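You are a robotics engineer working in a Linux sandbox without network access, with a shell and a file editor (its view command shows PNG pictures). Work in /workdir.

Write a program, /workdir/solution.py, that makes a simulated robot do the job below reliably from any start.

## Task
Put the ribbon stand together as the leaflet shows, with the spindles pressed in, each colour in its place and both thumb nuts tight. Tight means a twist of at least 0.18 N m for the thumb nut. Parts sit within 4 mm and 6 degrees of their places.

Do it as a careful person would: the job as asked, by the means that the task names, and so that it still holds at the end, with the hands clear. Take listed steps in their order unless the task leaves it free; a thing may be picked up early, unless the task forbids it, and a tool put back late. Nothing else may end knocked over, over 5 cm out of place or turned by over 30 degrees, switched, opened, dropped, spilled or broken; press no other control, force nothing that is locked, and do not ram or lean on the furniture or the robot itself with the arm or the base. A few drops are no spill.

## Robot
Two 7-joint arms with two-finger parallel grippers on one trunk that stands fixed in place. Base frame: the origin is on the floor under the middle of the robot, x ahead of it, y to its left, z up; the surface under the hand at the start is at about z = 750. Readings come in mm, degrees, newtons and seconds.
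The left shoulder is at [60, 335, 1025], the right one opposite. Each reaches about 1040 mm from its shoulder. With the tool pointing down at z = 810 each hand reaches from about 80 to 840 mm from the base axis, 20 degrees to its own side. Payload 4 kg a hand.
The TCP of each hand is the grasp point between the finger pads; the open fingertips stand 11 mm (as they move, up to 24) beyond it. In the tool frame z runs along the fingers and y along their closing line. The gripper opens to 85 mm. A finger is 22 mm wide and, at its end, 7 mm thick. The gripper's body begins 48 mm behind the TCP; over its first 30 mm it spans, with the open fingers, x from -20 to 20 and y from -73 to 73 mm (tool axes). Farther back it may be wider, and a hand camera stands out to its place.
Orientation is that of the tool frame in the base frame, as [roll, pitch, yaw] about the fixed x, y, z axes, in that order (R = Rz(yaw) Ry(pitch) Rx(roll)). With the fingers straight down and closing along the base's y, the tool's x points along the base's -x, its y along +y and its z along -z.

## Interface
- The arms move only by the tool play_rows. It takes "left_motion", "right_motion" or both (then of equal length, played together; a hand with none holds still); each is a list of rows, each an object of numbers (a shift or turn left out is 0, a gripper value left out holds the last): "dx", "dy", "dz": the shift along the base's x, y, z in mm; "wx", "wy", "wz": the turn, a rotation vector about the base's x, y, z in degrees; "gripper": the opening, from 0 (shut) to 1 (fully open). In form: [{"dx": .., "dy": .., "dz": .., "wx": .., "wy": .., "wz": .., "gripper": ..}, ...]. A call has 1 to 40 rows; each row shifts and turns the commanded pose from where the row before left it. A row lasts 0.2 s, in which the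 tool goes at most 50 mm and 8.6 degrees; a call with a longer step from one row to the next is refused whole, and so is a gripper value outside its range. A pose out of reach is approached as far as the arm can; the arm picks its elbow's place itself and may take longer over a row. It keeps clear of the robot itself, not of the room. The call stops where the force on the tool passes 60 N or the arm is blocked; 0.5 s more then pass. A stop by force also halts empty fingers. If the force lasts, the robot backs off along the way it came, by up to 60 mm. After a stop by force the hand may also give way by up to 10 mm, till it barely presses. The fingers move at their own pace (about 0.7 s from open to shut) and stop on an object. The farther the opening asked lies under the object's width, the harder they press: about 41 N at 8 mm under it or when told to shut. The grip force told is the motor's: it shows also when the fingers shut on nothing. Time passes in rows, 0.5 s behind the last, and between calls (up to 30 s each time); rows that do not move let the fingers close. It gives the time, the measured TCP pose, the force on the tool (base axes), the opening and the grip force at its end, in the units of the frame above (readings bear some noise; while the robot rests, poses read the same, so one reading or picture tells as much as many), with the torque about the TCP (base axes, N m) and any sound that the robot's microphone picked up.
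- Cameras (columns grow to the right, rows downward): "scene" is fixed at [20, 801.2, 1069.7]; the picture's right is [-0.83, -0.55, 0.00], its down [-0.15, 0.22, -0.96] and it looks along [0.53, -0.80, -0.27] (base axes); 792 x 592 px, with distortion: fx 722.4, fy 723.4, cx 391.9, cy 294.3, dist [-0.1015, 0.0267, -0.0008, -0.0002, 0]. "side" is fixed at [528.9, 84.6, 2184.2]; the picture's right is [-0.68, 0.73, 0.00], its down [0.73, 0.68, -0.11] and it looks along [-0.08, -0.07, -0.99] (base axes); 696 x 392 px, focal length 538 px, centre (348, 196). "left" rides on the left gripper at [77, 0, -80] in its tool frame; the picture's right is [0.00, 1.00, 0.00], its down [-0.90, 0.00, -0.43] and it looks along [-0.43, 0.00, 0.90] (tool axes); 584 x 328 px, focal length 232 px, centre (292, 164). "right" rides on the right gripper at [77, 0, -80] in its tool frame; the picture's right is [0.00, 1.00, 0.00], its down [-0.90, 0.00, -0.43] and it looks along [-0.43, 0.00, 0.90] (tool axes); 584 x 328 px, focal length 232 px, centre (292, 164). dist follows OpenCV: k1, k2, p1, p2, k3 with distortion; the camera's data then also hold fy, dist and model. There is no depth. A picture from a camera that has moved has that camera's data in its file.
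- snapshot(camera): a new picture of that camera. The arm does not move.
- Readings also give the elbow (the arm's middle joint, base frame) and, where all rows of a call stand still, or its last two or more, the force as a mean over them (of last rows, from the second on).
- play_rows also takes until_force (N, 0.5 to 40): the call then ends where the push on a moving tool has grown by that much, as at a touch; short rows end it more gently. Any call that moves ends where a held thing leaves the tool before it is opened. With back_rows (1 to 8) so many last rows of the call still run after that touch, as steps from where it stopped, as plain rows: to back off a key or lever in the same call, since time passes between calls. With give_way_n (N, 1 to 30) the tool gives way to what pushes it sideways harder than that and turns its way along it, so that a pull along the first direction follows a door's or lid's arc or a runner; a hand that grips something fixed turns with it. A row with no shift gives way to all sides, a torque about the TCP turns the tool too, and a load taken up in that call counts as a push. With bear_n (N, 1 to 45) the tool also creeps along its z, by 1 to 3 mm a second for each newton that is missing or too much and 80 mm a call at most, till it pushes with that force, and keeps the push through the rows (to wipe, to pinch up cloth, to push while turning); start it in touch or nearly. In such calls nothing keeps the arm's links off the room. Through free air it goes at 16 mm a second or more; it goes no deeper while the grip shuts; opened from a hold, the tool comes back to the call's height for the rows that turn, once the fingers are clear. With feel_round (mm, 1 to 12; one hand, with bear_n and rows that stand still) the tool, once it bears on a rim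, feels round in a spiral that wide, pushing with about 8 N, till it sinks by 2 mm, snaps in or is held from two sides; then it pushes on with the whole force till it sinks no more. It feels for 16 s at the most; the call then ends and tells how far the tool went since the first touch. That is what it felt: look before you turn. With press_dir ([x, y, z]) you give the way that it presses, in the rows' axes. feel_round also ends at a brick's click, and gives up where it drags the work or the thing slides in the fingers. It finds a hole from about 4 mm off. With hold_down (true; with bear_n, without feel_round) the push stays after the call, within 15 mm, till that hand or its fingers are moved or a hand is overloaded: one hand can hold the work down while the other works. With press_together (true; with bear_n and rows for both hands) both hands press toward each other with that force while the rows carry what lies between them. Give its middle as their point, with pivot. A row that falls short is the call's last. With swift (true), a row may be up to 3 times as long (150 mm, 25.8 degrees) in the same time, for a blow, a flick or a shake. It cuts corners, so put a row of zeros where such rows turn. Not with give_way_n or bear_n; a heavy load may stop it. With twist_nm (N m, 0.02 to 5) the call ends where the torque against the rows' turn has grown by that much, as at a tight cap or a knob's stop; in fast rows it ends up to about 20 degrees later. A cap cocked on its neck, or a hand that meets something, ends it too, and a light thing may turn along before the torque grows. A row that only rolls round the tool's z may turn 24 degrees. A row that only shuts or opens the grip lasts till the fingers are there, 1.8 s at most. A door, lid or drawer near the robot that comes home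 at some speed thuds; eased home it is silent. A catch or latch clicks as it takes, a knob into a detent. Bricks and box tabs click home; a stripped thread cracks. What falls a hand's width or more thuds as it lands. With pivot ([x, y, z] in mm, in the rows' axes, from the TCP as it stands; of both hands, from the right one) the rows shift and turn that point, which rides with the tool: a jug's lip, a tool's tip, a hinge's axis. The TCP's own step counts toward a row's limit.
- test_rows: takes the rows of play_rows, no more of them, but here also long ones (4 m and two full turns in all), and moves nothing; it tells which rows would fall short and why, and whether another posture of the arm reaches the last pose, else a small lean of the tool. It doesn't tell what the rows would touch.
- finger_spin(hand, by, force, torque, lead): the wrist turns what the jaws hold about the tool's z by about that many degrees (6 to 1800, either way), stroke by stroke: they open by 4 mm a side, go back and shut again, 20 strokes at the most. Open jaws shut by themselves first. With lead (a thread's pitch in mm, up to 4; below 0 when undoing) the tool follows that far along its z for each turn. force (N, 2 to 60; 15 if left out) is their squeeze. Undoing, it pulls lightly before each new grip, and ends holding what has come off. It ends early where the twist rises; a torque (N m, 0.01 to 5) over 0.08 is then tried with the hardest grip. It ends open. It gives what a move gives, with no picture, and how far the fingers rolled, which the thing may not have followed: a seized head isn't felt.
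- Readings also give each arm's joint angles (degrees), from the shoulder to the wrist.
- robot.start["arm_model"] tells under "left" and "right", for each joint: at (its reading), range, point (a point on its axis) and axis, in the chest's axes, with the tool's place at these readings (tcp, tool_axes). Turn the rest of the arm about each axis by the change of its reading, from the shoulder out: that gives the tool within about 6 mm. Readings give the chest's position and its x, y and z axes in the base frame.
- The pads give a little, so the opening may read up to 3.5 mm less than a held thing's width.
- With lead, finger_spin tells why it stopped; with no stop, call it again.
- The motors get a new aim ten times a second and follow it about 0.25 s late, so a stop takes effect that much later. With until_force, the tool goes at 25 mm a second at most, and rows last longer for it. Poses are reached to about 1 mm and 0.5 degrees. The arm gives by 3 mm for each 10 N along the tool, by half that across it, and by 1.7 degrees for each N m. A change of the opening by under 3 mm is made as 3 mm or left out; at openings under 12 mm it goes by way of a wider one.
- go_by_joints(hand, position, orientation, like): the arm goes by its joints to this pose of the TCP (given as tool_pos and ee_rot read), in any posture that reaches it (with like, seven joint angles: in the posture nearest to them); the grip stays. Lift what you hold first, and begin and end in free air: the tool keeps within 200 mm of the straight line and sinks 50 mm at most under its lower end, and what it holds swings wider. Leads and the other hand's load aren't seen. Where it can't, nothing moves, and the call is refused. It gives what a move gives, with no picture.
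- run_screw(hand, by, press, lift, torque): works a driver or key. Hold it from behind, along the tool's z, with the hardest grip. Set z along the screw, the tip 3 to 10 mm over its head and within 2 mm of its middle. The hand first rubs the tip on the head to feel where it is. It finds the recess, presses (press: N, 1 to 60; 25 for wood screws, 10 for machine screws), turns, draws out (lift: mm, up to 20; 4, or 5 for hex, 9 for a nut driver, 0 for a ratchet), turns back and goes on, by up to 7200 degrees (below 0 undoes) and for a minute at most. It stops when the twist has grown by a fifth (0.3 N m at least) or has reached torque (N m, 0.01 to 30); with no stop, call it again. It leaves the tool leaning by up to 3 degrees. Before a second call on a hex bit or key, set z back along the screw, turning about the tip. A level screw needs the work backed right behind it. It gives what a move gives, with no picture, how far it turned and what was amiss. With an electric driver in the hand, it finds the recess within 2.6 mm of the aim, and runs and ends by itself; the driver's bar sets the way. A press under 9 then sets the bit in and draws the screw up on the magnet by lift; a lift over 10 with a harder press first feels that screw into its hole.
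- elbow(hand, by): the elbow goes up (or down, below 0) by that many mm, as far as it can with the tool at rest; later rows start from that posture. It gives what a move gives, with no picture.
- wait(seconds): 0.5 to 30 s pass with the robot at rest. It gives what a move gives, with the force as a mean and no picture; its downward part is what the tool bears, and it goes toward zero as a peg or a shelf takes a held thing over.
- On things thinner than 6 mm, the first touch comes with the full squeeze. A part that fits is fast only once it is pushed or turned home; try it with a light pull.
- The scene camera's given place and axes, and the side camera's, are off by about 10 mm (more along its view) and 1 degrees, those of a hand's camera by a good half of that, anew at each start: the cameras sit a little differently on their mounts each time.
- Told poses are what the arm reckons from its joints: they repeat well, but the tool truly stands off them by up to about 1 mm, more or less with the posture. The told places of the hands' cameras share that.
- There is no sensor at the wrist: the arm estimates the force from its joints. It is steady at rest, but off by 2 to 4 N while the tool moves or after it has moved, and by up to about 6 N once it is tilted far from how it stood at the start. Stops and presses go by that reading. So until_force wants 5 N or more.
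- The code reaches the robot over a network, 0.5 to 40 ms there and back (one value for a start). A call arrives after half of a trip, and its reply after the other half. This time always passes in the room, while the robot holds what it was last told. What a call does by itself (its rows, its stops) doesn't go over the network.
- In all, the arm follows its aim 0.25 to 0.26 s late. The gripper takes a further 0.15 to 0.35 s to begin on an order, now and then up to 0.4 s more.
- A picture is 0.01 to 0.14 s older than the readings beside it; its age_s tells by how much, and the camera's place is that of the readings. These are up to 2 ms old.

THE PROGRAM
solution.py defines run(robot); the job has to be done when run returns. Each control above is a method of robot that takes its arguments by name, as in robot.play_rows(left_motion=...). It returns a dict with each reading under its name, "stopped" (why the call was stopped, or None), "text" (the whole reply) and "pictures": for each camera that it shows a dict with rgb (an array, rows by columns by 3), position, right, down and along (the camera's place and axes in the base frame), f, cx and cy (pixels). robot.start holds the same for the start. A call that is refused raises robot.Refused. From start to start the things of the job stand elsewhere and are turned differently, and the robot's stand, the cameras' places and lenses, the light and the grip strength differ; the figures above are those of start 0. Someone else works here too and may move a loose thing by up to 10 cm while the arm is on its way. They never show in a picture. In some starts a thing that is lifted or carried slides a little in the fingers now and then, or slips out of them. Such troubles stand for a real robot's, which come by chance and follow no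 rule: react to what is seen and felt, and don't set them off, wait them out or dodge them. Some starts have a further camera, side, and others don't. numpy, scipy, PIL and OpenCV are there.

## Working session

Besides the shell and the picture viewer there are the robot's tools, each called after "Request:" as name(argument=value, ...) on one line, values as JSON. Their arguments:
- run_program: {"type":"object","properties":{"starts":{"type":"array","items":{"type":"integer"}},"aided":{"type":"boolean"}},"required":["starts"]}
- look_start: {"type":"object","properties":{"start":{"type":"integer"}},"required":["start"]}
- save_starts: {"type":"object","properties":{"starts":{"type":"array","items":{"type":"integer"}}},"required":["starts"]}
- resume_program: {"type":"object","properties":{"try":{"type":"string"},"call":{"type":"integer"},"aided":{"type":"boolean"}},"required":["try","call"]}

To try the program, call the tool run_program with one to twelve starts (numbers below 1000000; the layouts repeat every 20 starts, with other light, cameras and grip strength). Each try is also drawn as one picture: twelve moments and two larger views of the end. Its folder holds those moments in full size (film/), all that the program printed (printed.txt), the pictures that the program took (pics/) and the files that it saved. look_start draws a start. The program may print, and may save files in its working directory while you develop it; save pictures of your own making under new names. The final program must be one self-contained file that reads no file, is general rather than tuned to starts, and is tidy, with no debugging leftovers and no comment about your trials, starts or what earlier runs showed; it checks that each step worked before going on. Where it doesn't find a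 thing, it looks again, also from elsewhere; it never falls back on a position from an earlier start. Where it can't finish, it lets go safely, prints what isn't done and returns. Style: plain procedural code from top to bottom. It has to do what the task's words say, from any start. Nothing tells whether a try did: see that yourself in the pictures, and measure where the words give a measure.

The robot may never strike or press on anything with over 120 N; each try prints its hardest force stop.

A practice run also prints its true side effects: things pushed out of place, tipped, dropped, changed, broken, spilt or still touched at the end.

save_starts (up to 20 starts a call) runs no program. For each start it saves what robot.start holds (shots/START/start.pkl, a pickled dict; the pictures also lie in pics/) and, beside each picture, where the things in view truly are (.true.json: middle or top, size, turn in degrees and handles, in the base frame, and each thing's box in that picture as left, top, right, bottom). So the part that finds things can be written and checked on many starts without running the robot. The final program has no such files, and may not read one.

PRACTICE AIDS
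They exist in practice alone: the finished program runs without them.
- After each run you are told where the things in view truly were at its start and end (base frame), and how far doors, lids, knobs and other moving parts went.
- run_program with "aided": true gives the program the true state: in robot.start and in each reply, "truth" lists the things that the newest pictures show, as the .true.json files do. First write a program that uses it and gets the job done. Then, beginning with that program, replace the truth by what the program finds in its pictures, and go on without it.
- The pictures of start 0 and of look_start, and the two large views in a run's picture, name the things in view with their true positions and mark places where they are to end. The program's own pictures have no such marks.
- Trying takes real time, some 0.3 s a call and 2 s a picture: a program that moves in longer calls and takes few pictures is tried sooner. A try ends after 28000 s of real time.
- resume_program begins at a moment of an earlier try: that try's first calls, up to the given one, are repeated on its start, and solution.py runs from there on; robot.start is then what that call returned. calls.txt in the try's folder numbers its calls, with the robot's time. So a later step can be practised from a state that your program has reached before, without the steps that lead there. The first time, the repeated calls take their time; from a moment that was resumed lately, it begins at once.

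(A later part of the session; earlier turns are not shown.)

Request:
run_program(starts=[21,24,31,33,32,26,23,38], aided=true)

```text
start 21: the program ran to its end; ended at 27 s after 26 calls; force stops 0; side effects: none; picture: runs/011_start21/film.png
truly, at the start (base frame, mm): ribbon stand base middle [562.0, 48.0, 818.0], turned -164.0 degrees; white ribbon spool middle [462.0, 409.0, 775.0], turned -90.0 degrees; red ribbon spool middle [375.0, -345.0, 764.0], turned -90.0 degrees; pink ribbon spool middle [380.0, 453.0, 764.0], turned -90.0 degrees; yellow ribbon spool middle [457.0, -300.0, 768.0], turned -90.0 degrees; green ribbon spool middle [380.0, 277.0, 768.0], turned -90.0 degrees; purple ribbon spool middle [374.0, -169.0, 768.0], turned -90.0 degrees; black ribbon spool middle [380.0, 365.0, 764.0], turned -90.0 degrees; orange ribbon spool middle [456.0, -212.0, 764.0], turned -90.0 degrees; blue ribbon spool middle [375.0, -257.0, 764.0], turned -90.0 degrees; brown ribbon spool middle [462.0, 321.0, 764.0], turned -90.0 degrees; ribbon guide middle [533.0, -256.0, 774.0], turned -90.0 degrees; top bar middle [375.0, 50.0, 756.0], turned -90.0 degrees; spindle middle [530.0, 455.0, 813.0], turned -90.0 degrees; spindle middle [530.0, 400.0, 813.0], turned -90.0 degrees; spindle middle [530.0, 345.0, 813.0], turned -90.0 degrees
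truly, at the end (base frame, mm): ribbon stand base middle [562.0, 48.0, 818.0], turned -164.0 degrees; white ribbon spool middle [462.0, 409.0, 775.0], turned -90.0 degrees; red ribbon spool middle [375.0, -345.0, 764.0], turned -90.0 degrees; pink ribbon spool middle [380.0, 453.0, 764.0], turned -90.0 degrees; yellow ribbon spool middle [457.0, -300.0, 768.0], turned -90.0 degrees; green ribbon spool middle [380.0, 277.0, 768.0], turned -90.0 degrees; purple ribbon spool middle [374.0, -169.0, 768.0], turned -90.0 degrees; black ribbon spool middle [380.0, 365.0, 764.0], turned -90.0 degrees; orange ribbon spool middle [456.0, -212.0, 764.0], turned -90.0 degrees; blue ribbon spool middle [375.0, -257.0, 764.0], turned -90.0 degrees; brown ribbon spool middle [462.0, 321.0, 764.0], turned -90.0 degrees; ribbon guide middle [533.0, -256.0, 774.0], turned -90.0 degrees; top bar middle [375.0, 50.0, 756.0], turned -90.0 degrees; spindle middle [530.0, 455.0, 813.0], turned -90.0 degrees; spindle middle [530.0, 400.0, 813.0], turned -90.0 degrees; spindle middle [530.0, 345.0, 813.0], turned -90.0 degrees
5.3 left [ 520.  320. 1020.    0.   25.    0.] [-0.5 -0.6 -0.6  0.1  0.1 -0.2]   [3.4, 6.6, 2.1, 110.5, 0.4, 37.9, -1.6]
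5.3 right [ 520. -200. 1020.    0.   25.    0.] [-0.3 -0.1  1.   0.1  0.2 -0. ]   [27.8, 9.5, 7.5, 106.7, 11.4, 40.7, -27.6]
8.0 left [398.7 395.3 930.  -65.   25.    0. ] [-0.7  0.1 -1.3 -0.1  0.2  0.1]   [-53.2, 17.7, -24.6, 118.4, -23.6, 50.0, 110.6]
8.0 right [ 393.3 -226.3  930.   -65.    25.     0. ] [-1.2  0.3  0.4 -0.1  0.1  0.2]   [61.1, 18.3, 28.4, 116.7, 20.6, 52.7, -112.1]
10.5 left [451.9 365.  930.    0.    0.    0. ] [-1.5 -0.4 -0.6  0.1  0.3  0.1]   [3.3, 18.8, 11.1, 107.4, -4.3, 54.0, 9.6]
10.5 right [ 447.2 -256.6  930.     0.     0.     0. ] [-0.7 -0.6  0.5  0.3  0.3  0.2]   [5.1, 19.1, -6.9, 106.6, 2.7, 54.1, -12.9]
13.1 left [398.7 334.7 930.   65.   25.    0. ] [-0.9 -0.5 -0.5  0.2  0.2 -0.3]   [65.6, 15.5, 53.3, 125.8, 18.9, 41.1, -92.9]
13.1 right [ 393.3 -286.9  930.    65.    25.     0. ] [-1.  -0.5  0.9  0.2 -0.  -0.1]   [-59.2, 16.5, -52.4, 125.6, -17.9, 38.2, 87.5]
15.8 left [530. 400. 930.   0.   0.   0.] [-0.7  0.4 -1.  -0.3 -0.2 -0.2]   [-6.0, 28.6, 4.3, 91.0, -2.6, 60.6, 11.4]
15.8 right [ 533. -215.  870.   80.    0.    0.] [-1.4 -0.8  0.3  0.1 -0.   0. ]   [-3.3, 37.4, -26.8, 92.8, 19.7, 54.6, 49.8]
18.5 left [530. 275. 930. -20.  20.   0.] [-1.3  0.6 -0.7 -0.1  0.2  0.1]   [-2.8, 18.4, -6.8, 112.5, -7.0, 30.0, 22.2]
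18.5 right [ 533. -256.  950.    0.   25.    0.] [-1.   0.1  0.6  0.  -0.  -0. ]   [13.4, 14.7, 1.7, 114.9, 10.2, 26.2, -20.1]
20.2 left [ 542.   48. 1000.  -30.   25.    0.] [-0.7  0.5 -0.5  0.1 -0.2 -0.1]   [25.7, 20.5, -6.2, 95.8, 4.1, 39.0, -3.8]
21.9 left [562.  48. 950. -60.   0.   0.] [-1.   0.1 -0.7  0.   0.1 -0.2]   [22.9, 41.2, -12.6, 65.2, 8.3, 74.4, 25.3]
25.1 left [ 500.  448. 1020.    0.   25.    0.] [ 0.  -0.5 -1.1  0.1 -0.2 -0.1]   [-19.5, 7.0, 1.8, 110.0, -13.9, 40.5, 29.9]
25.1 right [375.  50. 950.   0.   0.   0.] [-1.9 -0.9  1.1  0.1  0.2 -0. ]   [46.1, 29.6, -6.7, 85.3, 3.8, 65.2, -53.4]
27.4 right [375.  50. 950.  70.  15.   0.] [-1.3 -0.7  1.2  0.4  0.1 -0.2]   [26.8, 23.7, -27.5, 100.5, 8.6, 44.0, 14.0]

start 24: the program ran to its end; ended at 27 s after 26 calls; force stops 0; side effects: none; picture: runs/011_start24/film.png
truly, at the start (base frame, mm): ribbon stand base middle [542.0, 127.0, 818.0], turned 1.0 degrees; white ribbon spool middle [419.0, 556.0, 775.0], turned 63.0 degrees; red ribbon spool middle [330.0, -253.0, 764.0], turned -90.0 degrees; pink ribbon spool middle [339.0, 559.0, 764.0], turned -92.0 degrees; yellow ribbon spool middle [430.0, -249.0, 768.0], turned -45.0 degrees; green ribbon spool middle [333.0, 383.0, 768.0], turned -92.0 degrees; purple ribbon spool middle [330.0, -77.0, 768.0], turned -90.0 degrees; black ribbon spool middle [336.0, 471.0, 764.0], turned -92.0 degrees; orange ribbon spool middle [412.0, -121.0, 764.0], turned -90.0 degrees; blue ribbon spool middle [330.0, -165.0, 764.0], turned -90.0 degrees; brown ribbon spool middle [416.0, 424.0, 764.0], turned -92.0 degrees; ribbon guide middle [488.0, -165.0, 774.0], turned -90.0 degrees; top bar middle [321.0, 137.0, 756.0], turned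 -84.0 degrees; spindle middle [489.0, 555.0, 813.0], turned -92.0 degrees; spindle middle [487.0, 500.0, 813.0], turned -92.0 degrees; spindle middle [485.0, 445.0, 813.0], turned -92.0 degrees
truly, at the end (base frame, mm): ribbon stand base middle [542.0, 127.0, 818.0], turned 1.0 degrees; white ribbon spool middle [419.0, 556.0, 775.0], turned 63.0 degrees; red ribbon spool middle [330.0, -253.0, 764.0], turned -90.0 degrees; pink ribbon spool middle [339.0, 559.0, 764.0], turned -92.0 degrees; yellow ribbon spool middle [430.0, -249.0, 768.0], turned -45.0 degrees; green ribbon spool middle [333.0, 383.0, 768.0], turned -92.0 degrees; purple ribbon spool middle [330.0, -77.0, 768.0], turned -90.0 degrees; black ribbon spool middle [336.0, 471.0, 764.0], turned -92.0 degrees; orange ribbon spool middle [412.0, -121.0, 764.0], turned -90.0 degrees; blue ribbon spool middle [330.0, -165.0, 764.0], turned -90.0 degrees; brown ribbon spool middle [416.0, 424.0, 764.0], turned -92.0 degrees; ribbon guide middle [488.0, -165.0, 774.0], turned -90.0 degrees; top bar middle [321.0, 137.0, 756.0], turned -84.0 degrees; spindle middle [489.0, 555.0, 813.0], turned -92.0 degrees; spindle middle [487.0, 500.0, 813.0], turned -92.0 degrees; spindle middle [485.0, 445.0, 813.0], turned -92.0 degrees
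5.4 left [ 520.  320. 1020.    0.   25.    0.] [-0.8  0.6 -0.2  0.1  0.1 -0. ]   [-31.3, 9.2, -37.3, 109.5, 12.0, 38.5, -12.3]
5.4 right [ 520. -200. 1020.    0.   25.    0.] [-0.1  1.2  0.7  0.  -0.   0. ]   [28.4, 9.7, 8.0, 106.5, 11.1, 40.9, -27.7]
8.1 left [354.5 508.9 930.  -65.   25.    0. ] [-1.   0.9 -0.5  0.   0.1 -0.1]   [-98.0, 43.3, -74.8, 109.6, 19.1, 59.6, 82.7]
8.1 right [ 352.3 -142.7  930.   -65.    25.     0. ] [-0.4  1.   0.4 -0.1  0.4  0.1]   [74.5, 22.4, 29.4, 110.9, 14.9, 59.6, -119.9]
10.5 left [407.7 478.6 930.    0.    0.    0. ] [-0.7  0.5 -0.5  0.3 -0.1  0.1]   [-55.4, 23.2, -43.0, 108.2, 19.1, 56.0, 3.5]
10.5 right [ 406.2 -173.   930.     0.     0.     0. ] [-0.4  1.4  0.3  0.2 -0.  -0. ]   [22.0, 17.7, -3.1, 108.7, 1.2, 53.6, -25.4]
13.4 left [354.5 448.3 930.   65.   25.    0. ] [-1.   0.  -0.8  0.  -0.  -0.1]   [-23.2, 5.0, -24.4, 133.7, 42.0, 38.7, -98.5]
13.4 right [ 352.3 -203.3  930.    65.    25.     0. ] [-0.8  0.5  0.7 -0.1 -0.  -0.2]   [-27.1, 4.9, -30.8, 133.8, -35.3, 34.6, 89.7]
16.2 left [487. 500. 930.   0.   0.   0.] [-0.8 -0.1 -1.3  0.1 -0.3  0. ]   [-50.1, 34.4, -44.9, 92.9, 26.4, 64.1, -1.8]
16.2 right [ 488. -124.  870.   80.    0.    0.] [-0.1  1.2  0.2  0.1  0.2 -0.2]   [17.1, 34.0, -13.1, 95.6, 9.3, 51.3, 46.3]
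19.0 left [485. 375. 930. -20.  20.   0.] [-1.  -0.1 -0.3  0.1  0.1 -0.1]   [-58.5, 24.7, -58.5, 117.1, 23.1, 32.6, 8.1]
19.0 right [ 488. -165.  950.    0.   25.    0.] [-0.6  1.2  0.9  0.1  0.  -0. ]   [51.8, 14.2, 27.8, 117.1, 8.8, 27.9, -32.9]
20.8 left [ 522.  127. 1000.  -30.   25.    0.] [-0.6  0.3 -0.1  0.3 -0.3 -0. ]   [-18.7, 22.2, -54.2, 103.9, 28.1, 40.2, -17.7]
22.4 left [542. 127. 950. -60.   0.   0.] [-1.5  0.   0.   0.1 -0.2 -0.2]   [-4.5, 43.6, -52.9, 77.1, 34.4, 76.1, 11.1]
24.9 left [ 500.  527. 1020.    0.   25.    0.] [-0.7  1.1  0.1  0.   0.1 -0. ]   [-77.9, 20.9, -59.8, 103.0, 12.2, 43.0, 16.3]
24.9 right [321. 137. 950.   0.   0.   0.] [-0.8  2.2  0.6 -0.1  0.2 -0.1]   [69.3, 35.2, 14.7, 75.8, -8.7, 70.1, -54.3]
27.3 right [321. 137. 950.  70.  15.   0.] [-0.7  1.2  1.5  0.1  0.1 -0.1]   [55.4, 25.9, -5.5, 93.5, -0.1, 45.9, 10.0]

start 31: the program ran to its end; ended at 30 s after 26 calls; force stops 0; side effects: none; picture: runs/011_start31/film.png
truly, at the start (base frame, mm): ribbon stand base middle [678.0, 13.0, 818.0], turned -177.0 degrees; white ribbon spool middle [562.0, 359.0, 775.0], turned -90.0 degrees; red ribbon spool middle [480.0, -403.0, 764.0], turned -90.0 degrees; pink ribbon spool middle [480.0, 403.0, 764.0], turned -90.0 degrees; yellow ribbon spool middle [562.0, -359.0, 768.0], turned -90.0 degrees; green ribbon spool middle [480.0, 227.0, 768.0], turned -90.0 degrees; purple ribbon spool middle [480.0, -227.0, 768.0], turned -90.0 degrees; black ribbon spool middle [480.0, 315.0, 764.0], turned -90.0 degrees; orange ribbon spool middle [562.0, -271.0, 764.0], turned -90.0 degrees; blue ribbon spool middle [480.0, -315.0, 764.0], turned -90.0 degrees; brown ribbon spool middle [562.0, 271.0, 764.0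], turned -90.0 degrees; ribbon guide middle [638.0, -315.0, 774.0], turned -90.0 degrees; top bar middle [461.0, 5.0, 756.0], turned -91.0 degrees; spindle middle [630.0, 405.0, 813.0], turned -90.0 degrees; spindle middle [630.0, 350.0, 813.0], turned -90.0 degrees; spindle middle [630.0, 295.0, 813.0], turned -90.0 degrees
truly, at the end (base frame, mm): ribbon stand base middle [678.0, 13.0, 818.0], turned -177.0 degrees; white ribbon spool middle [562.0, 359.0, 775.0], turned -90.0 degrees; red ribbon spool middle [480.0, -403.0, 764.0], turned -90.0 degrees; pink ribbon spool middle [480.0, 403.0, 764.0], turned -90.0 degrees; yellow ribbon spool middle [562.0, -359.0, 768.0], turned -90.0 degrees; green ribbon spool middle [480.0, 227.0, 768.0], turned -90.0 degrees; purple ribbon spool middle [480.0, -227.0, 768.0], turned -90.0 degrees; black ribbon spool middle [480.0, 315.0, 764.0], turned -90.0 degrees; orange ribbon spool middle [562.0, -271.0, 764.0], turned -90.0 degrees; blue ribbon spool middle [480.0, -315.0, 764.0], turned -90.0 degrees; brown ribbon spool middle [562.0, 271.0, 764.0], turned -90.0 degrees; ribbon guide middle [638.0, -315.0, 774.0], turned -90.0 degrees; top bar middle [461.0, 5.0, 756.0], turned -91.0 degrees; spindle middle [630.0, 405.0, 813.0], turned -90.0 degrees; spindle middle [630.0, 350.0, 813.0], turned -90.0 degrees; spindle middle [630.0, 295.0, 813.0], turned -90.0 degrees
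5.3 left [ 520.  320. 1020.    0.   25.    0.] [ 1.5  0.6  0.6 -0.1  0.1 -0.1]   [3.1, 6.7, 2.0, 110.0, 0.2, 38.2, -1.2]
5.3 right [ 520. -200. 1020.    0.   25.    0.] [ 0.5  0.3 -0.2 -0.1  0.2  0.2]   [21.9, 9.8, 0.7, 106.5, 13.3, 40.8, -29.7]
7.8 left [498.7 345.3 930.  -65.   25.    0. ] [ 0.8  0.2  0.2 -0.1 -0.   0.3]   [-41.4, 26.4, -30.5, 106.1, -15.9, 46.6, 89.8]
7.8 right [ 498.7 -284.7  930.   -65.    25.     0. ] [ 0.7 -0.3 -0.6 -0.3 -0.1  0.2]   [35.8, 24.6, 17.8, 105.2, 22.8, 51.0, -99.3]
10.3 left [551.9 315.  930.    0.    0.    0. ] [ 0.1  0.1  0.1  0.1  0.2 -0.3]   [9.1, 30.6, 12.1, 87.9, -7.2, 62.1, 4.5]
10.3 right [ 552.6 -315.   930.     0.     0.     0. ] [ 0.5 -0.9  0.   0.1 -0.  -0. ]   [-12.1, 32.9, -22.0, 86.4, 13.2, 63.3, -12.6]
12.7 left [498.7 284.7 930.   65.   25.    0. ] [ 0.8  0.1  0.9  0.3  0.1 -0.2]   [57.3, 30.1, 49.8, 105.9, 2.7, 47.9, -79.7]
12.7 right [ 498.7 -345.3  930.    65.    25.     0. ] [ 0.7 -0.6  0.2 -0.1  0.2 -0.3]   [-57.6, 35.5, -57.5, 105.7, 7.6, 45.2, 67.7]
15.1 left [630. 350. 930.   0.   0.   0.] [ 0.5  0.2  0.7  0.  -0.  -0.2]   [0.3, 40.6, 5.0, 68.8, -3.7, 70.8, 4.8]
15.1 right [ 638. -274.  870.   80.    0.    0.] [ 0.4 -0.5 -0.2 -0.3 -0.2 -0.2]   [-11.8, 50.7, -36.2, 70.3, 29.8, 68.0, 54.6]
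17.9 left [630. 225. 930. -20.  20.   0.] [ 0.8 -0.1  0.3  0.   0.1 -0. ]   [5.9, 30.1, -3.5, 92.3, -3.4, 37.9, 13.7]
17.9 right [ 638. -315.  950.    0.   25.    0.] [ 0.3 -0.8  0.1 -0.5  0.3  0.2]   [-8.5, 27.0, -14.7, 97.1, 15.1, 32.2, -14.6]
20.4 left [ 658.   13. 1000.  -30.   25.    0.] [ 1.2  1.6  0.9 -0.2  0.   0.2]   [25.3, 35.6, -3.4, 70.3, 1.5, 49.1, 1.8]
23.0 left [678.  13. 950. -60.   0.   0.] [ 1.2  0.  -0.5  0.1 -0.  -0.2]   [26.7, 69.9, -6.5, 3.8, 6.2, 106.4, 32.6]
27.0 left [ 500.  413. 1020.    0.   25.    0.] [ 1.5 -1.   0.2  0.2  0.  -0.1]   [-12.4, 5.6, 2.8, 111.5, -10.5, 39.2, 21.7]
27.0 right [461.   5. 950.   0.   0.   0.] [ 0.2 -0.5  0.3  0.2  0.1 -0. ]   [29.4, 34.6, -17.9, 78.2, 10.9, 68.8, -48.1]
29.5 right [461.   5. 950.  70.  15.   0.] [ 0.2 -0.4  0.1  0.  -0.1 -0.1]   [7.9, 31.9, -41.6, 92.9, 18.2, 49.7, 17.2]

start 33: the program ran to its end; ended at 27 s after 26 calls; force stops 0; side effects: none; picture: runs/011_start33/film.png
truly, at the start (base frame, mm): ribbon stand base middle [685.0, 37.0, 818.0], turned 168.0 degrees; white ribbon spool middle [562.0, 409.0, 775.0], turned -90.0 degrees; red ribbon spool middle [480.0, -353.0, 764.0], turned -90.0 degrees; pink ribbon spool middle [480.0, 453.0, 764.0], turned -90.0 degrees; yellow ribbon spool middle [560.0, -351.0, 768.0], turned 113.0 degrees; green ribbon spool middle [480.0, 277.0, 768.0], turned -90.0 degrees; purple ribbon spool middle [480.0, -177.0, 768.0], turned -90.0 degrees; black ribbon spool middle [480.0, 365.0, 764.0], turned -90.0 degrees; orange ribbon spool middle [562.0, -221.0, 764.0], turned -90.0 degrees; blue ribbon spool middle [480.0, -265.0, 764.0], turned -90.0 degrees; brown ribbon spool middle [562.0, 321.0, 764.0], turned -90.0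 degrees; ribbon guide middle [638.0, -265.0, 774.0], turned -90.0 degrees; top bar middle [463.0, 34.0, 756.0], turned -89.0 degrees; spindle middle [630.0, 455.0, 813.0], turned -90.0 degrees; spindle middle [630.0, 400.0, 813.0], turned -90.0 degrees; spindle middle [630.0, 345.0, 813.0], turned -90.0 degrees
truly, at the end (base frame, mm): ribbon stand base middle [685.0, 37.0, 818.0], turned 168.0 degrees; white ribbon spool middle [562.0, 409.0, 775.0], turned -90.0 degrees; red ribbon spool middle [480.0, -353.0, 764.0], turned -90.0 degrees; pink ribbon spool middle [480.0, 453.0, 764.0], turned -90.0 degrees; yellow ribbon spool middle [560.0, -351.0, 768.0], turned 113.0 degrees; green ribbon spool middle [480.0, 277.0, 768.0], turned -90.0 degrees; purple ribbon spool middle [480.0, -177.0, 768.0], turned -90.0 degrees; black ribbon spool middle [480.0, 365.0, 764.0], turned -90.0 degrees; orange ribbon spool middle [562.0, -221.0, 764.0], turned -90.0 degrees; blue ribbon spool middle [480.0, -265.0, 764.0], turned -90.0 degrees; brown ribbon spool middle [562.0, 321.0, 764.0], turned -90.0 degrees; ribbon guide middle [638.0, -265.0, 774.0], turned -90.0 degrees; top bar middle [463.0, 34.0, 756.0], turned -89.0 degrees; spindle middle [630.0, 455.0, 813.0], turned -90.0 degrees; spindle middle [630.0, 400.0, 813.0], turned -90.0 degrees; spindle middle [630.0, 345.0, 813.0], turned -90.0 degrees
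5.2 left [ 520.  320. 1020.    0.   25.    0.] [ 0.8  0.   1.1  0.1  0.1 -0.2]   [14.2, 6.5, 14.4, 110.4, -2.7, 38.3, 1.3]
5.2 right [ 520. -200. 1020.    0.   25.    0.] [-0.7 -1.  -0.3 -0.1 -0.2  0.1]   [15.1, 10.1, -7.1, 106.2, 15.4, 41.6, -31.5]
8.0 left [498.7 395.3 930.  -65.   25.    0. ] [ 0.6  0.2  1.   0.1 -0.  -0.1]   [-36.6, 26.2, -15.1, 102.6, -23.1, 53.4, 102.0]
8.0 right [ 498.3 -243.1  930.   -65.    25.     0. ] [-0.9 -1.  -0.8  0.   0.1  0.1]   [37.7, 26.2, 13.7, 102.3, 23.6, 54.7, -104.6]
10.4 left [551.9 365.  930.    0.    0.    0. ] [ 0.1 -1.2  1.3  0.3  0.1  0.4]   [9.2, 31.3, 20.7, 87.6, -11.5, 63.1, 13.6]
10.4 right [ 552.2 -273.4  930.     0.     0.     0. ] [-0.5 -1.9 -0.4  0.2 -0.  -0. ]   [-7.5, 33.0, -22.0, 86.2, 13.2, 63.3, -17.1]
12.8 left [498.7 334.7 930.   65.   25.    0. ] [-0.1 -0.4  1.1  0.2  0.1  0.1]   [55.5, 30.2, 56.2, 109.0, -1.6, 44.2, -69.4]
12.8 right [ 498.3 -303.7  930.    65.    25.     0. ] [-0.5 -1.3 -0.2  0.2 -0.2 -0.2]   [-52.9, 34.2, -58.1, 107.7, 8.5, 42.4, 62.0]
15.1 left [630. 400. 930.   0.   0.   0.] [-0.4 -0.2 -0.1  0.2 -0.   0.1]   [-0.8, 41.2, 12.3, 68.2, -8.4, 71.4, 12.7]
15.1 right [ 638. -224.  870.   80.    0.    0.] [-1.6 -1.9 -0.5  0.1 -0.   0.1]   [-7.4, 51.8, -37.6, 68.7, 30.8, 69.2, 50.1]
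18.1 left [630. 275. 930. -20.  20.   0.] [ 0.5  0.6  1.   0.2  0.1 -0. ]   [3.2, 29.3, 1.7, 93.4, -11.1, 38.7, 25.6]
18.1 right [ 638. -265.  950.    0.   25.    0.] [-0.1 -1.3  0.3  0.2  0.1 -0.2]   [-1.6, 27.4, -14.0, 96.2, 19.1, 33.6, -23.1]
19.8 left [ 665.   37. 1000.  -30.   25.    0.] [ 0.5 -0.9  0.9  0.  -0.   0.1]   [26.0, 34.9, 2.2, 71.4, -4.7, 48.9, 7.8]
21.8 left [685.  37. 950. -60.   0.   0.] [-0.3  0.   1.9  0.1 -0.   0.1]   [24.9, 64.7, -1.3, 15.0, 1.3, 100.2, 34.7]
24.9 left [ 500.  437. 1020.    0.   25.    0.] [-0.4  0.7  1.6  0.1  0.1 -0.3]   [-9.8, 6.1, 11.1, 110.7, -15.4, 40.7, 30.2]
24.9 right [463.  34. 950.   0.   0.   0.] [-1.1 -1.2 -0.5  0.1  0.2  0.1]   [31.5, 37.2, -19.0, 74.0, 12.1, 70.6, -50.8]
27.3 right [463.  34. 950.  70.  15.   0.] [-0.7 -1.2 -0.7  0.3 -0.  -0.1]   [11.3, 34.3, -42.1, 89.5, 20.6, 51.1, 13.7]

start 32: the program ran to its end; ended at 27 s after 26 calls; force stops 0; side effects: none; picture: runs/011_start32/film.png
truly, at the start (base frame, mm): ribbon stand base middle [665.0, 150.0, 818.0], turned -90.0 degrees; white ribbon spool middle [612.0, 509.0, 775.0], turned -90.0 degrees; red ribbon spool middle [525.0, -261.0, 764.0], turned -90.0 degrees; pink ribbon spool middle [530.0, 553.0, 764.0], turned -90.0 degrees; yellow ribbon spool middle [603.0, -251.0, 768.0], turned -11.0 degrees; green ribbon spool middle [530.0, 377.0, 768.0], turned -90.0 degrees; purple ribbon spool middle [525.0, -85.0, 768.0], turned -90.0 degrees; black ribbon spool middle [539.0, 481.0, 764.0], turned -87.0 degrees; orange ribbon spool middle [607.0, -129.0, 764.0], turned -90.0 degrees; blue ribbon spool middle [525.0, -173.0, 764.0], turned -90.0 degrees; brown ribbon spool middle [612.0, 421.0, 764.0], turned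 -90.0 degrees; ribbon guide middle [683.0, -173.0, 774.0], turned -90.0 degrees; top bar middle [519.0, 137.0, 756.0], turned -91.0 degrees; spindle middle [680.0, 555.0, 813.0], turned -90.0 degrees; spindle middle [680.0, 500.0, 813.0], turned -90.0 degrees; spindle middle [680.0, 445.0, 813.0], turned -90.0 degrees
truly, at the end (base frame, mm): ribbon stand base middle [665.0, 150.0, 818.0], turned -90.0 degrees; white ribbon spool middle [612.0, 509.0, 775.0], turned -90.0 degrees; red ribbon spool middle [525.0, -261.0, 764.0], turned -90.0 degrees; pink ribbon spool middle [530.0, 553.0, 764.0], turned -90.0 degrees; yellow ribbon spool middle [603.0, -251.0, 768.0], turned -11.0 degrees; green ribbon spool middle [530.0, 377.0, 768.0], turned -90.0 degrees; purple ribbon spool middle [525.0, -85.0, 768.0], turned -90.0 degrees; black ribbon spool middle [539.0, 481.0, 764.0], turned -87.0 degrees; orange ribbon spool middle [607.0, -129.0, 764.0], turned -90.0 degrees; blue ribbon spool middle [525.0, -173.0, 764.0], turned -90.0 degrees; brown ribbon spool middle [612.0, 421.0, 764.0], turned -90.0 degrees; ribbon guide middle [683.0, -173.0, 774.0], turned -90.0 degrees; top bar middle [519.0, 137.0, 756.0], turned -91.0 degrees; spindle middle [680.0, 555.0, 813.0], turned -90.0 degrees; spindle middle [680.0, 500.0, 813.0], turned -90.0 degrees; spindle middle [680.0, 445.0, 813.0], turned -90.0 degrees
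5.2 left [ 520.  320. 1020.    0.   25.    0.] [ 0.1 -0.5  0.6  0.2  0.1 -0. ]   [2.6, 6.6, 1.1, 110.3, 1.0, 38.0, -2.4]
5.2 right [ 520. -200. 1020.    0.   25.    0.] [-0.4 -0.1 -0.6  0.1 -0.1  0.1]   [33.8, 9.7, 14.8, 106.8, 8.7, 40.5, -25.1]
8.0 left [550.5 498.5 930.  -65.   25.    0. ] [-0.1  0.2  0.4 -0.3  0.2  0.2]   [-48.9, 39.0, -26.3, 82.8, -10.1, 62.8, 97.7]
8.0 right [ 542.9 -149.5  930.   -65.    25.     0. ] [-1.2  0.7 -0.7  0.  -0.2  0.1]   [54.8, 38.6, 34.1, 84.6, 4.9, 62.7, -94.1]
10.4 left [603.7 468.2 930.    0.    0.    0. ] [ 0.4 -1.  -0.1  0.1 -0.2  0.3]   [-12.5, 39.4, 3.2, 71.1, -1.8, 69.6, 15.5]
10.4 right [ 596.8 -179.8  930.     0.     0.     0. ] [-0.9 -1.  -0.9  0.4 -0.3  0.1]   [17.9, 38.9, 4.7, 72.4, -3.3, 69.1, -12.7]
12.9 left [550.5 437.9 930.   65.   25.    0. ] [ 0.2 -1.3  0.6 -0.2 -0.   0.1]   [26.9, 29.1, 37.0, 102.2, 6.9, 41.2, -65.0]
12.9 right [ 542.9 -210.1  930.    65.    25.     0. ] [-0.8 -1.3 -0.2  0.1 -0.1 -0.2]   [-23.5, 29.6, -34.0, 102.2, -8.3, 39.8, 65.8]
15.6 left [680. 500. 930.   0.   0.   0.] [ 0.7 -0.7  0.   0.1 -0.1  0.1]   [-16.5, 52.3, -3.6, 45.7, 3.0, 82.1, 13.9]
15.6 right [ 683. -132.  870.   80.    0.    0.] [-1.1 -0.7 -0.8  0.  -0.   0.1]   [11.4, 57.3, -17.1, 48.4, 14.8, 76.0, 55.4]
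18.4 left [680. 375. 930. -20.  20.   0.] [ 0.4 -0.7  0.2  0.1 -0.2  0.1]   [-17.2, 37.1, -14.5, 80.7, 0.0, 45.1, 26.8]
18.4 right [ 683. -173.  950.    0.   25.    0.] [-1.8 -1.4 -0.4  0.1  0.1  0.1]   [21.3, 33.8, 6.4, 83.7, 5.2, 38.6, -19.9]
20.2 left [ 645.  150. 1000.  -30.   25.    0.] [ 0.9 -1.2  0.9  0.   0.1  0.2]   [3.6, 28.6, -16.0, 84.0, 2.7, 43.9, 12.4]
21.7 left [665. 150. 950. -60.   0.   0.] [0.2 0.1 0.5 0.  0.1 0.1]   [10.3, 50.5, -17.2, 47.4, 13.3, 83.5, 37.1]
25.1 left [ 500.  550. 1020.    0.   25.    0.] [ 1.5 -1.3  0.7 -0.3  0.2  0.2]   [-43.2, 13.4, -9.7, 102.0, -16.5, 44.8, 44.2]
25.1 right [519. 137. 950.   0.   0.   0.] [-1.4 -0.6 -0.6 -0.1  0.2 -0. ]   [46.3, 53.6, 2.8, 39.3, -2.2, 87.1, -44.6]
27.4 right [519. 137. 950.  70.  15.   0.] [-1.9  0.3  0.2  0.  -0.   0.1]   [34.4, 43.0, -16.2, 64.3, 5.4, 60.3, 22.8]

start 26: the program ran to its end; ended at 29 s after 26 calls; force stops 0; side effects: none; picture: runs/011_start26/film.png
truly, at the start (base frame, mm): ribbon stand base middle [665.0, 50.0, 818.0], turned -90.0 degrees; white ribbon spool middle [617.0, 453.0, 775.0], turned -113.0 degrees; red ribbon spool middle [530.0, -353.0, 764.0], turned -90.0 degrees; pink ribbon spool middle [521.0, 454.0, 764.0], turned -36.0 degrees; yellow ribbon spool middle [602.0, -318.0, 768.0], turned 8.0 degrees; green ribbon spool middle [530.0, 277.0, 768.0], turned -90.0 degrees; purple ribbon spool middle [530.0, -177.0, 768.0], turned -90.0 degrees; black ribbon spool middle [530.0, 365.0, 764.0], turned -90.0 degrees; orange ribbon spool middle [612.0, -221.0, 764.0], turned -90.0 degrees; blue ribbon spool middle [530.0, -265.0, 764.0], turned -90.0 degrees; brown ribbon spool middle [612.0, 321.0, 764.0], turned -90.0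 degrees; ribbon guide middle [688.0, -265.0, 774.0], turned -90.0 degrees; top bar middle [523.0, 56.0, 756.0], turned -88.0 degrees; spindle middle [680.0, 455.0, 813.0], turned -90.0 degrees; spindle middle [680.0, 400.0, 813.0], turned -90.0 degrees; spindle middle [680.0, 345.0, 813.0], turned -90.0 degrees
truly, at the end (base frame, mm): ribbon stand base middle [665.0, 50.0, 818.0], turned -90.0 degrees; white ribbon spool middle [617.0, 453.0, 775.0], turned -113.0 degrees; red ribbon spool middle [530.0, -353.0, 764.0], turned -90.0 degrees; pink ribbon spool middle [521.0, 454.0, 764.0], turned -36.0 degrees; yellow ribbon spool middle [602.0, -318.0, 768.0], turned 8.0 degrees; green ribbon spool middle [530.0, 277.0, 768.0], turned -90.0 degrees; purple ribbon spool middle [530.0, -177.0, 768.0], turned -90.0 degrees; black ribbon spool middle [530.0, 365.0, 764.0], turned -90.0 degrees; orange ribbon spool middle [612.0, -221.0, 764.0], turned -90.0 degrees; blue ribbon spool middle [530.0, -265.0, 764.0], turned -90.0 degrees; brown ribbon spool middle [612.0, 321.0, 764.0], turned -90.0 degrees; ribbon guide middle [688.0, -265.0, 774.0], turned -90.0 degrees; top bar middle [523.0, 56.0, 756.0], turned -88.0 degrees; spindle middle [680.0, 455.0, 813.0], turned -90.0 degrees; spindle middle [680.0, 400.0, 813.0], turned -90.0 degrees; spindle middle [680.0, 345.0, 813.0], turned -90.0 degrees
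5.6 left [ 520.  320. 1020.    0.   25.    0.] [-0.3 -0.5  1.1  0.   0.3 -0.1]   [10.8, 6.2, 10.3, 110.8, -1.4, 37.8, 0.1]
5.6 right [ 520. -200. 1020.    0.   25.    0.] [ 1.3 -0.7  0.3  0.2 -0.1 -0.3]   [9.1, 10.7, -14.5, 105.6, 18.5, 42.3, -34.1]
8.2 left [547.9 404.3 930.  -65.   25.    0. ] [-0.3  0.3  0.7 -0.3  0.2  0.2]   [-37.4, 32.2, -20.1, 93.3, -17.7, 55.2, 95.7]
8.2 right [ 546.7 -236.5  930.   -65.    25.     0. ] [ 1.3 -0.9  0.5 -0.1 -0.2  0.1]   [30.4, 31.2, 7.2, 92.3, 24.9, 58.8, -102.9]
10.8 left [601.1 374.  930.    0.    0.    0. ] [-0.9 -0.3  0.8  0.1  0.2  0.3]   [0.6, 36.6, 9.3, 76.5, -5.7, 67.1, 9.0]
10.8 right [ 600.6 -266.8  930.     0.     0.     0. ] [ 1.2 -1.4  0.   0.1  0.2  0.3]   [-4.3, 38.8, -19.1, 75.0, 12.5, 68.0, -15.4]
13.4 left [547.9 343.7 930.   65.   25.    0. ] [-0.4 -0.7  0.5  0.1  0.2  0.1]   [41.3, 31.2, 41.1, 100.4, 5.3, 46.7, -74.6]
13.4 right [ 546.7 -297.1  930.    65.    25.     0. ] [ 1.2 -2.1 -0.1  0.3  0.2 -0.1]   [-45.9, 38.5, -54.5, 98.9, 10.5, 45.6, 59.8]
15.9 left [680. 400. 930.   0.   0.   0.] [-0.1  0.6  1.1  0.1  0.1 -0.1]   [-3.9, 48.4, 7.0, 53.2, -5.5, 78.5, 9.5]
15.9 right [ 688. -224.  870.   80.    0.    0.] [ 0.9 -1.3 -0.3 -0.1 -0.   0. ]   [-3.5, 57.9, -34.7, 53.3, 29.8, 76.1, 55.3]
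18.7 left [680. 275. 930. -20.  20.   0.] [-0.1 -0.2  1.3 -0.1  0.  -0. ]   [0.5, 35.3, -2.5, 82.5, -6.6, 43.3, 21.9]
18.7 right [ 688. -265.  950.    0.   25.    0.] [ 0.9 -1.4  0.3  0.2  0.1 -0. ]   [-2.1, 33.4, -14.9, 85.6, 19.3, 38.2, -21.2]
21.3 left [ 645.   50. 1000.  -30.   25.    0.] [-0.1  0.9  1.4  0.1 -0.   0.1]   [22.9, 31.7, -2.4, 77.2, -1.1, 46.3, 5.8]
23.0 left [665.  50. 950. -60.   0.   0.] [ 0.6  0.9  1.8  0.1 -0.   0.2]   [23.1, 57.0, -6.5, 32.1, 5.6, 90.9, 33.4]
26.5 left [ 500.  450. 1020.    0.   25.    0.] [ 1.1 -1.2  1.5  0.1  0.   0. ]   [-16.1, 6.9, 5.7, 109.8, -14.8, 40.9, 30.9]
26.5 right [523.  56. 950.   0.   0.   0.] [ 1.7 -2.2  0.8 -0.1  0.2  0.1]   [32.0, 45.7, -17.4, 57.2, 12.7, 78.6, -46.9]
28.9 right [523.  56. 950.  70.  15.   0.] [ 1.8 -0.9  0.8  0.3 -0.  -0.3]   [14.5, 41.3, -39.4, 75.5, 21.7, 57.7, 17.5]

start 23: the program ran to its end; ended at 26 s after 26 calls; force stops 0; side effects: none; picture: runs/011_start23/film.png
truly, at the start (base frame, mm): ribbon stand base middle [565.0, 0.0, 818.0], turned -90.0 degrees; white ribbon spool middle [532.0, 396.0, 775.0], turned 93.0 degrees; red ribbon spool middle [420.0, -397.0, 764.0], turned -93.0 degrees; pink ribbon spool middle [435.0, 401.0, 764.0], turned -90.0 degrees; yellow ribbon spool middle [519.0, -376.0, 768.0], turned 62.0 degrees; green ribbon spool middle [434.0, 225.0, 768.0], turned -90.0 degrees; purple ribbon spool middle [428.0, -221.0, 768.0], turned -93.0 degrees; black ribbon spool middle [434.0, 313.0, 764.0], turned -90.0 degrees; orange ribbon spool middle [508.0, -269.0, 764.0], turned -93.0 degrees; blue ribbon spool middle [424.0, -309.0, 764.0], turned -93.0 degrees; brown ribbon spool middle [516.0, 269.0, 764.0], turned -90.0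 degrees; ribbon guide middle [582.0, -316.0, 774.0], turned -93.0 degrees; top bar middle [410.0, 15.0, 756.0], turned -88.0 degrees; spindle middle [585.0, 402.0, 813.0], turned -90.0 degrees; spindle middle [585.0, 347.0, 813.0], turned -90.0 degrees; spindle middle [584.0, 292.0, 813.0], turned -90.0 degrees
truly, at the end (base frame, mm): ribbon stand base middle [565.0, 0.0, 818.0], turned -90.0 degrees; white ribbon spool middle [532.0, 396.0, 775.0], turned 93.0 degrees; red ribbon spool middle [420.0, -397.0, 764.0], turned -93.0 degrees; pink ribbon spool middle [435.0, 401.0, 764.0], turned -90.0 degrees; yellow ribbon spool middle [519.0, -376.0, 768.0], turned 62.0 degrees; green ribbon spool middle [434.0, 225.0, 768.0], turned -90.0 degrees; purple ribbon spool middle [428.0, -221.0, 768.0], turned -93.0 degrees; black ribbon spool middle [434.0, 313.0, 764.0], turned -90.0 degrees; orange ribbon spool middle [508.0, -269.0, 764.0], turned -93.0 degrees; blue ribbon spool middle [424.0, -309.0, 764.0], turned -93.0 degrees; brown ribbon spool middle [516.0, 269.0, 764.0], turned -90.0 degrees; ribbon guide middle [582.0, -316.0, 774.0], turned -93.0 degrees; top bar middle [410.0, 15.0, 756.0], turned -88.0 degrees; spindle middle [585.0, 402.0, 813.0], turned -90.0 degrees; spindle middle [585.0, 347.0, 813.0], turned -90.0 degrees; spindle middle [584.0, 292.0, 813.0], turned -90.0 degrees
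5.4 left [ 520.  320. 1020.    0.   25.    0.] [ 0.8 -0.1  0.8  0.  -0.  -0.3]   [2.3, 6.7, 1.1, 110.1, 0.2, 38.2, -1.3]
5.4 right [ 520. -200. 1020.    0.   25.    0.] [ 0.5  1.   0.5 -0.1  0.1  0.2]   [13.6, 10.2, -9.1, 106.1, 16.3, 41.4, -32.4]
7.9 left [456.1 351.1 930.  -65.   25.    0. ] [ 0.6  1.3  0.8 -0.1 -0.   0.2]   [-45.5, 22.0, -30.0, 112.7, -19.6, 46.3, 96.1]
7.9 right [ 445.7 -284.1  930.   -65.    25.     0. ] [-0.2  1.   0.6 -0.1  0.1 -0.1]   [34.5, 19.0, 10.3, 113.5, 28.4, 51.4, -108.5]
10.3 left [509.3 320.8 930.    0.    0.    0. ] [ 1.2  0.5  0.2  0.4 -0.   0.1]   [9.8, 25.7, 12.7, 96.2, -6.2, 58.8, 4.5]
10.3 right [ 499.6 -314.4  930.     0.     0.     0. ] [0.2 1.3 0.5 0.3 0.1 0.1]   [-17.4, 27.4, -28.1, 97.1, 14.5, 59.1, -15.2]
12.8 left [456.1 290.5 930.   65.   25.    0. ] [ 1.1 -0.3  0.1  0.1  0.2 -0.1]   [65.5, 27.1, 56.3, 113.5, 3.4, 45.3, -80.7]
12.8 right [ 445.7 -344.7  930.    65.    25.     0. ] [ 0.2  0.4  0.7 -0.1 -0.2 -0.1]   [-67.6, 33.3, -66.1, 114.2, 9.7, 43.2, 66.1]
15.4 left [585. 347. 930.   0.   0.   0.] [ 0.6  0.2  0.4  0.1 -0.   0. ]   [3.2, 34.7, 8.9, 80.0, -5.6, 65.7, 6.4]
15.4 right [ 582. -275.  870.   80.    0.    0.] [-0.2  0.6  0.2  0.   0.2  0. ]   [-18.7, 47.1, -45.3, 83.8, 35.3, 63.9, 47.0]
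18.3 left [584. 222. 930. -20.  20.   0.] [ 0.8  0.3  0.8  0.   0.  -0.2]   [8.8, 24.9, -0.6, 101.1, -6.4, 34.4, 15.4]
18.3 right [ 582. -316.  950.    0.   25.    0.] [-0.1  0.9  0.8 -0.1  0.1 -0. ]   [-15.5, 21.5, -23.2, 107.1, 21.2, 29.4, -20.9]
20.0 left [ 545.    0. 1000.  -30.   25.    0.] [ 1.3  0.1  0.1  0.1 -0.2  0.3]   [35.9, 24.0, 0.8, 90.0, 3.4, 41.4, -7.5]
21.6 left [565.   0. 950. -60.   0.   0.] [ 0.6  1.   0.6 -0.1 -0.2  0.1]   [29.8, 45.1, -7.3, 56.8, 5.5, 78.5, 24.0]
24.1 left [ 500.  400. 1020.    0.   25.    0.] [ 0.2  0.7  1.2  0.2  0.1 -0.1]   [-6.3, 4.8, 7.4, 112.2, -10.1, 39.0, 19.9]
24.1 right [410.  15. 950.   0.   0.   0.] [-0.1  0.7 -0.1  0.  -0.  -0.1]   [26.7, 32.7, -29.2, 84.6, 16.7, 67.1, -58.5]
26.4 right [410.  15. 950.  70.  15.   0.] [ 0.5  1.4  0.6  0.4 -0.  -0.3]   [5.1, 31.0, -52.3, 99.2, 26.1, 48.3, 4.9]

start 38: the program ran to its end; ended at 28 s after 26 calls; force stops 0; side effects: none; picture: runs/011_start38/film.png
truly, at the start (base frame, mm): ribbon stand base middle [565.0, 0.0, 818.0], turned -90.0 degrees; white ribbon spool middle [513.0, 380.0, 775.0], turned 41.0 degrees; red ribbon spool middle [430.0, -403.0, 764.0], turned -90.0 degrees; pink ribbon spool middle [430.0, 403.0, 764.0], turned -90.0 degrees; yellow ribbon spool middle [518.0, -387.0, 768.0], turned 173.0 degrees; green ribbon spool middle [430.0, 227.0, 768.0], turned -90.0 degrees; purple ribbon spool middle [430.0, -227.0, 768.0], turned -90.0 degrees; black ribbon spool middle [430.0, 315.0, 764.0], turned -90.0 degrees; orange ribbon spool middle [512.0, -271.0, 764.0], turned -90.0 degrees; blue ribbon spool middle [430.0, -315.0, 764.0], turned -90.0 degrees; brown ribbon spool middle [512.0, 271.0, 764.0], turned -90.0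 degrees; ribbon guide middle [588.0, -315.0, 774.0], turned -90.0 degrees; top bar middle [431.0, -18.0, 756.0], turned -93.0 degrees; spindle middle [580.0, 405.0, 813.0], turned -90.0 degrees; spindle middle [580.0, 350.0, 813.0], turned -90.0 degrees; spindle middle [580.0, 295.0, 813.0], turned -90.0 degrees
truly, at the end (base frame, mm): ribbon stand base middle [565.0, 0.0, 818.0], turned -90.0 degrees; white ribbon spool middle [513.0, 380.0, 775.0], turned 41.0 degrees; red ribbon spool middle [430.0, -403.0, 764.0], turned -90.0 degrees; pink ribbon spool middle [430.0, 403.0, 764.0], turned -90.0 degrees; yellow ribbon spool middle [518.0, -387.0, 768.0], turned 173.0 degrees; green ribbon spool middle [430.0, 227.0, 768.0], turned -90.0 degrees; purple ribbon spool middle [430.0, -227.0, 768.0], turned -90.0 degrees; black ribbon spool middle [430.0, 315.0, 764.0], turned -90.0 degrees; orange ribbon spool middle [512.0, -271.0, 764.0], turned -90.0 degrees; blue ribbon spool middle [430.0, -315.0, 764.0], turned -90.0 degrees; brown ribbon spool middle [512.0, 271.0, 764.0], turned -90.0 degrees; ribbon guide middle [588.0, -315.0, 774.0], turned -90.0 degrees; top bar middle [431.0, -18.0, 756.0], turned -93.0 degrees; spindle middle [580.0, 405.0, 813.0], turned -90.0 degrees; spindle middle [580.0, 350.0, 813.0], turned -90.0 degrees; spindle middle [580.0, 295.0, 813.0], turned -90.0 degrees
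5.2 left [ 520.  320. 1020.    0.   25.    0.] [ 0.5 -1.8  0.1  0.3  0.3 -0.4]   [11.6, 6.4, 11.2, 110.7, -2.1, 37.7, 0.5]
5.2 right [ 520. -200. 1020.    0.   25.    0.] [ 0.4  0.8 -0.7  0.1  0.3 -0.2]   [32.1, 9.7, 12.2, 106.9, 10.5, 40.3, -27.1]
7.7 left [448.9 349.5 930.  -65.   25.    0. ] [-0.1 -0.5 -0.4 -0.1 -0.1  0.2]   [-37.8, 19.5, -19.4, 114.5, -25.4, 47.4, 102.0]
7.7 right [ 449.9 -290.3  930.   -65.    25.     0. ] [ 0.5  1.4 -1.2 -0.3  0.1  0.1]   [46.7, 20.4, 27.8, 113.9, 21.3, 48.0, -100.2]
10.1 left [502.1 319.2 930.    0.    0.    0. ] [-0.1 -0.6 -0.7  0.2 -0.1  0.2]   [15.9, 25.4, 20.7, 98.0, -10.0, 58.6, 8.0]
10.1 right [ 503.8 -320.6  930.     0.     0.     0. ] [ 0.1  0.5 -0.9  0.4  0.2  0.1]   [-7.3, 25.6, -11.9, 97.1, 5.9, 57.7, -6.3]
13.2 left [448.9 288.9 930.   65.   25.    0. ] [-0.3 -1.4 -0.3 -0.1  0.2  0.2]   [70.2, 28.8, 62.4, 114.6, -0.9, 45.3, -76.6]
13.2 right [ 449.9 -350.9  930.    65.    25.     0. ] [-0.4  1.3 -1.6  0.   0.2 -0.1]   [-63.1, 29.3, -56.1, 113.6, -0.8, 42.9, 77.6]
15.7 left [580. 350. 930.   0.   0.   0.] [-0.3 -0.5 -1.3  0.  -0.2  0. ]   [6.5, 34.5, 14.9, 81.4, -9.2, 65.4, 9.6]
15.7 right [ 588. -274.  870.   80.    0.    0.] [-0.6  0.6 -1.3 -0.1 -0.1 -0.3]   [-12.1, 43.8, -32.5, 83.1, 25.6, 60.3, 54.0]
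19.2 left [580. 225. 930. -20.  20.   0.] [ 0.2 -1.1 -0.4  0.2  0.1 -0. ]   [13.0, 24.3, 5.1, 102.4, -10.6, 34.1, 18.9]
19.2 right [ 588. -315.  950.    0.   25.    0.] [-0.6  0.2 -1.6  0.1  0.1  0. ]   [-5.9, 20.9, -10.5, 106.7, 10.7, 28.0, -11.3]
21.0 left [ 545.    0. 1000.  -30.   25.    0.] [ 0.4 -1.3 -1.1 -0.1 -0.   0.4]   [39.9, 23.9, 6.3, 90.5, -0.2, 40.7, -4.7]
22.5 left [565.   0. 950. -60.   0.   0.] [ 0.1 -0.9 -0.5 -0.1  0.1 -0.1]   [32.7, 44.7, -0.6, 57.2, 0.3, 78.0, 26.8]
25.8 left [ 500.  400. 1020.    0.   25.    0.] [ 0.4 -2.  -1.3 -0.1 -0.2 -0.1]   [0.8, 5.0, 14.7, 112.5, -11.2, 39.0, 20.9]
25.8 right [431. -18. 950.   0.   0.   0.] [ 0.4  0.1 -1.2 -0.1 -0.  -0. ]   [30.1, 29.7, -15.4, 86.6, 8.3, 64.8, -47.1]
28.1 right [431. -18. 950.  70.  15.   0.] [ 0.5  0.5  0.  -0.1 -0.  -0.2]   [8.1, 26.0, -37.5, 100.2, 11.8, 45.7, 21.7]
```

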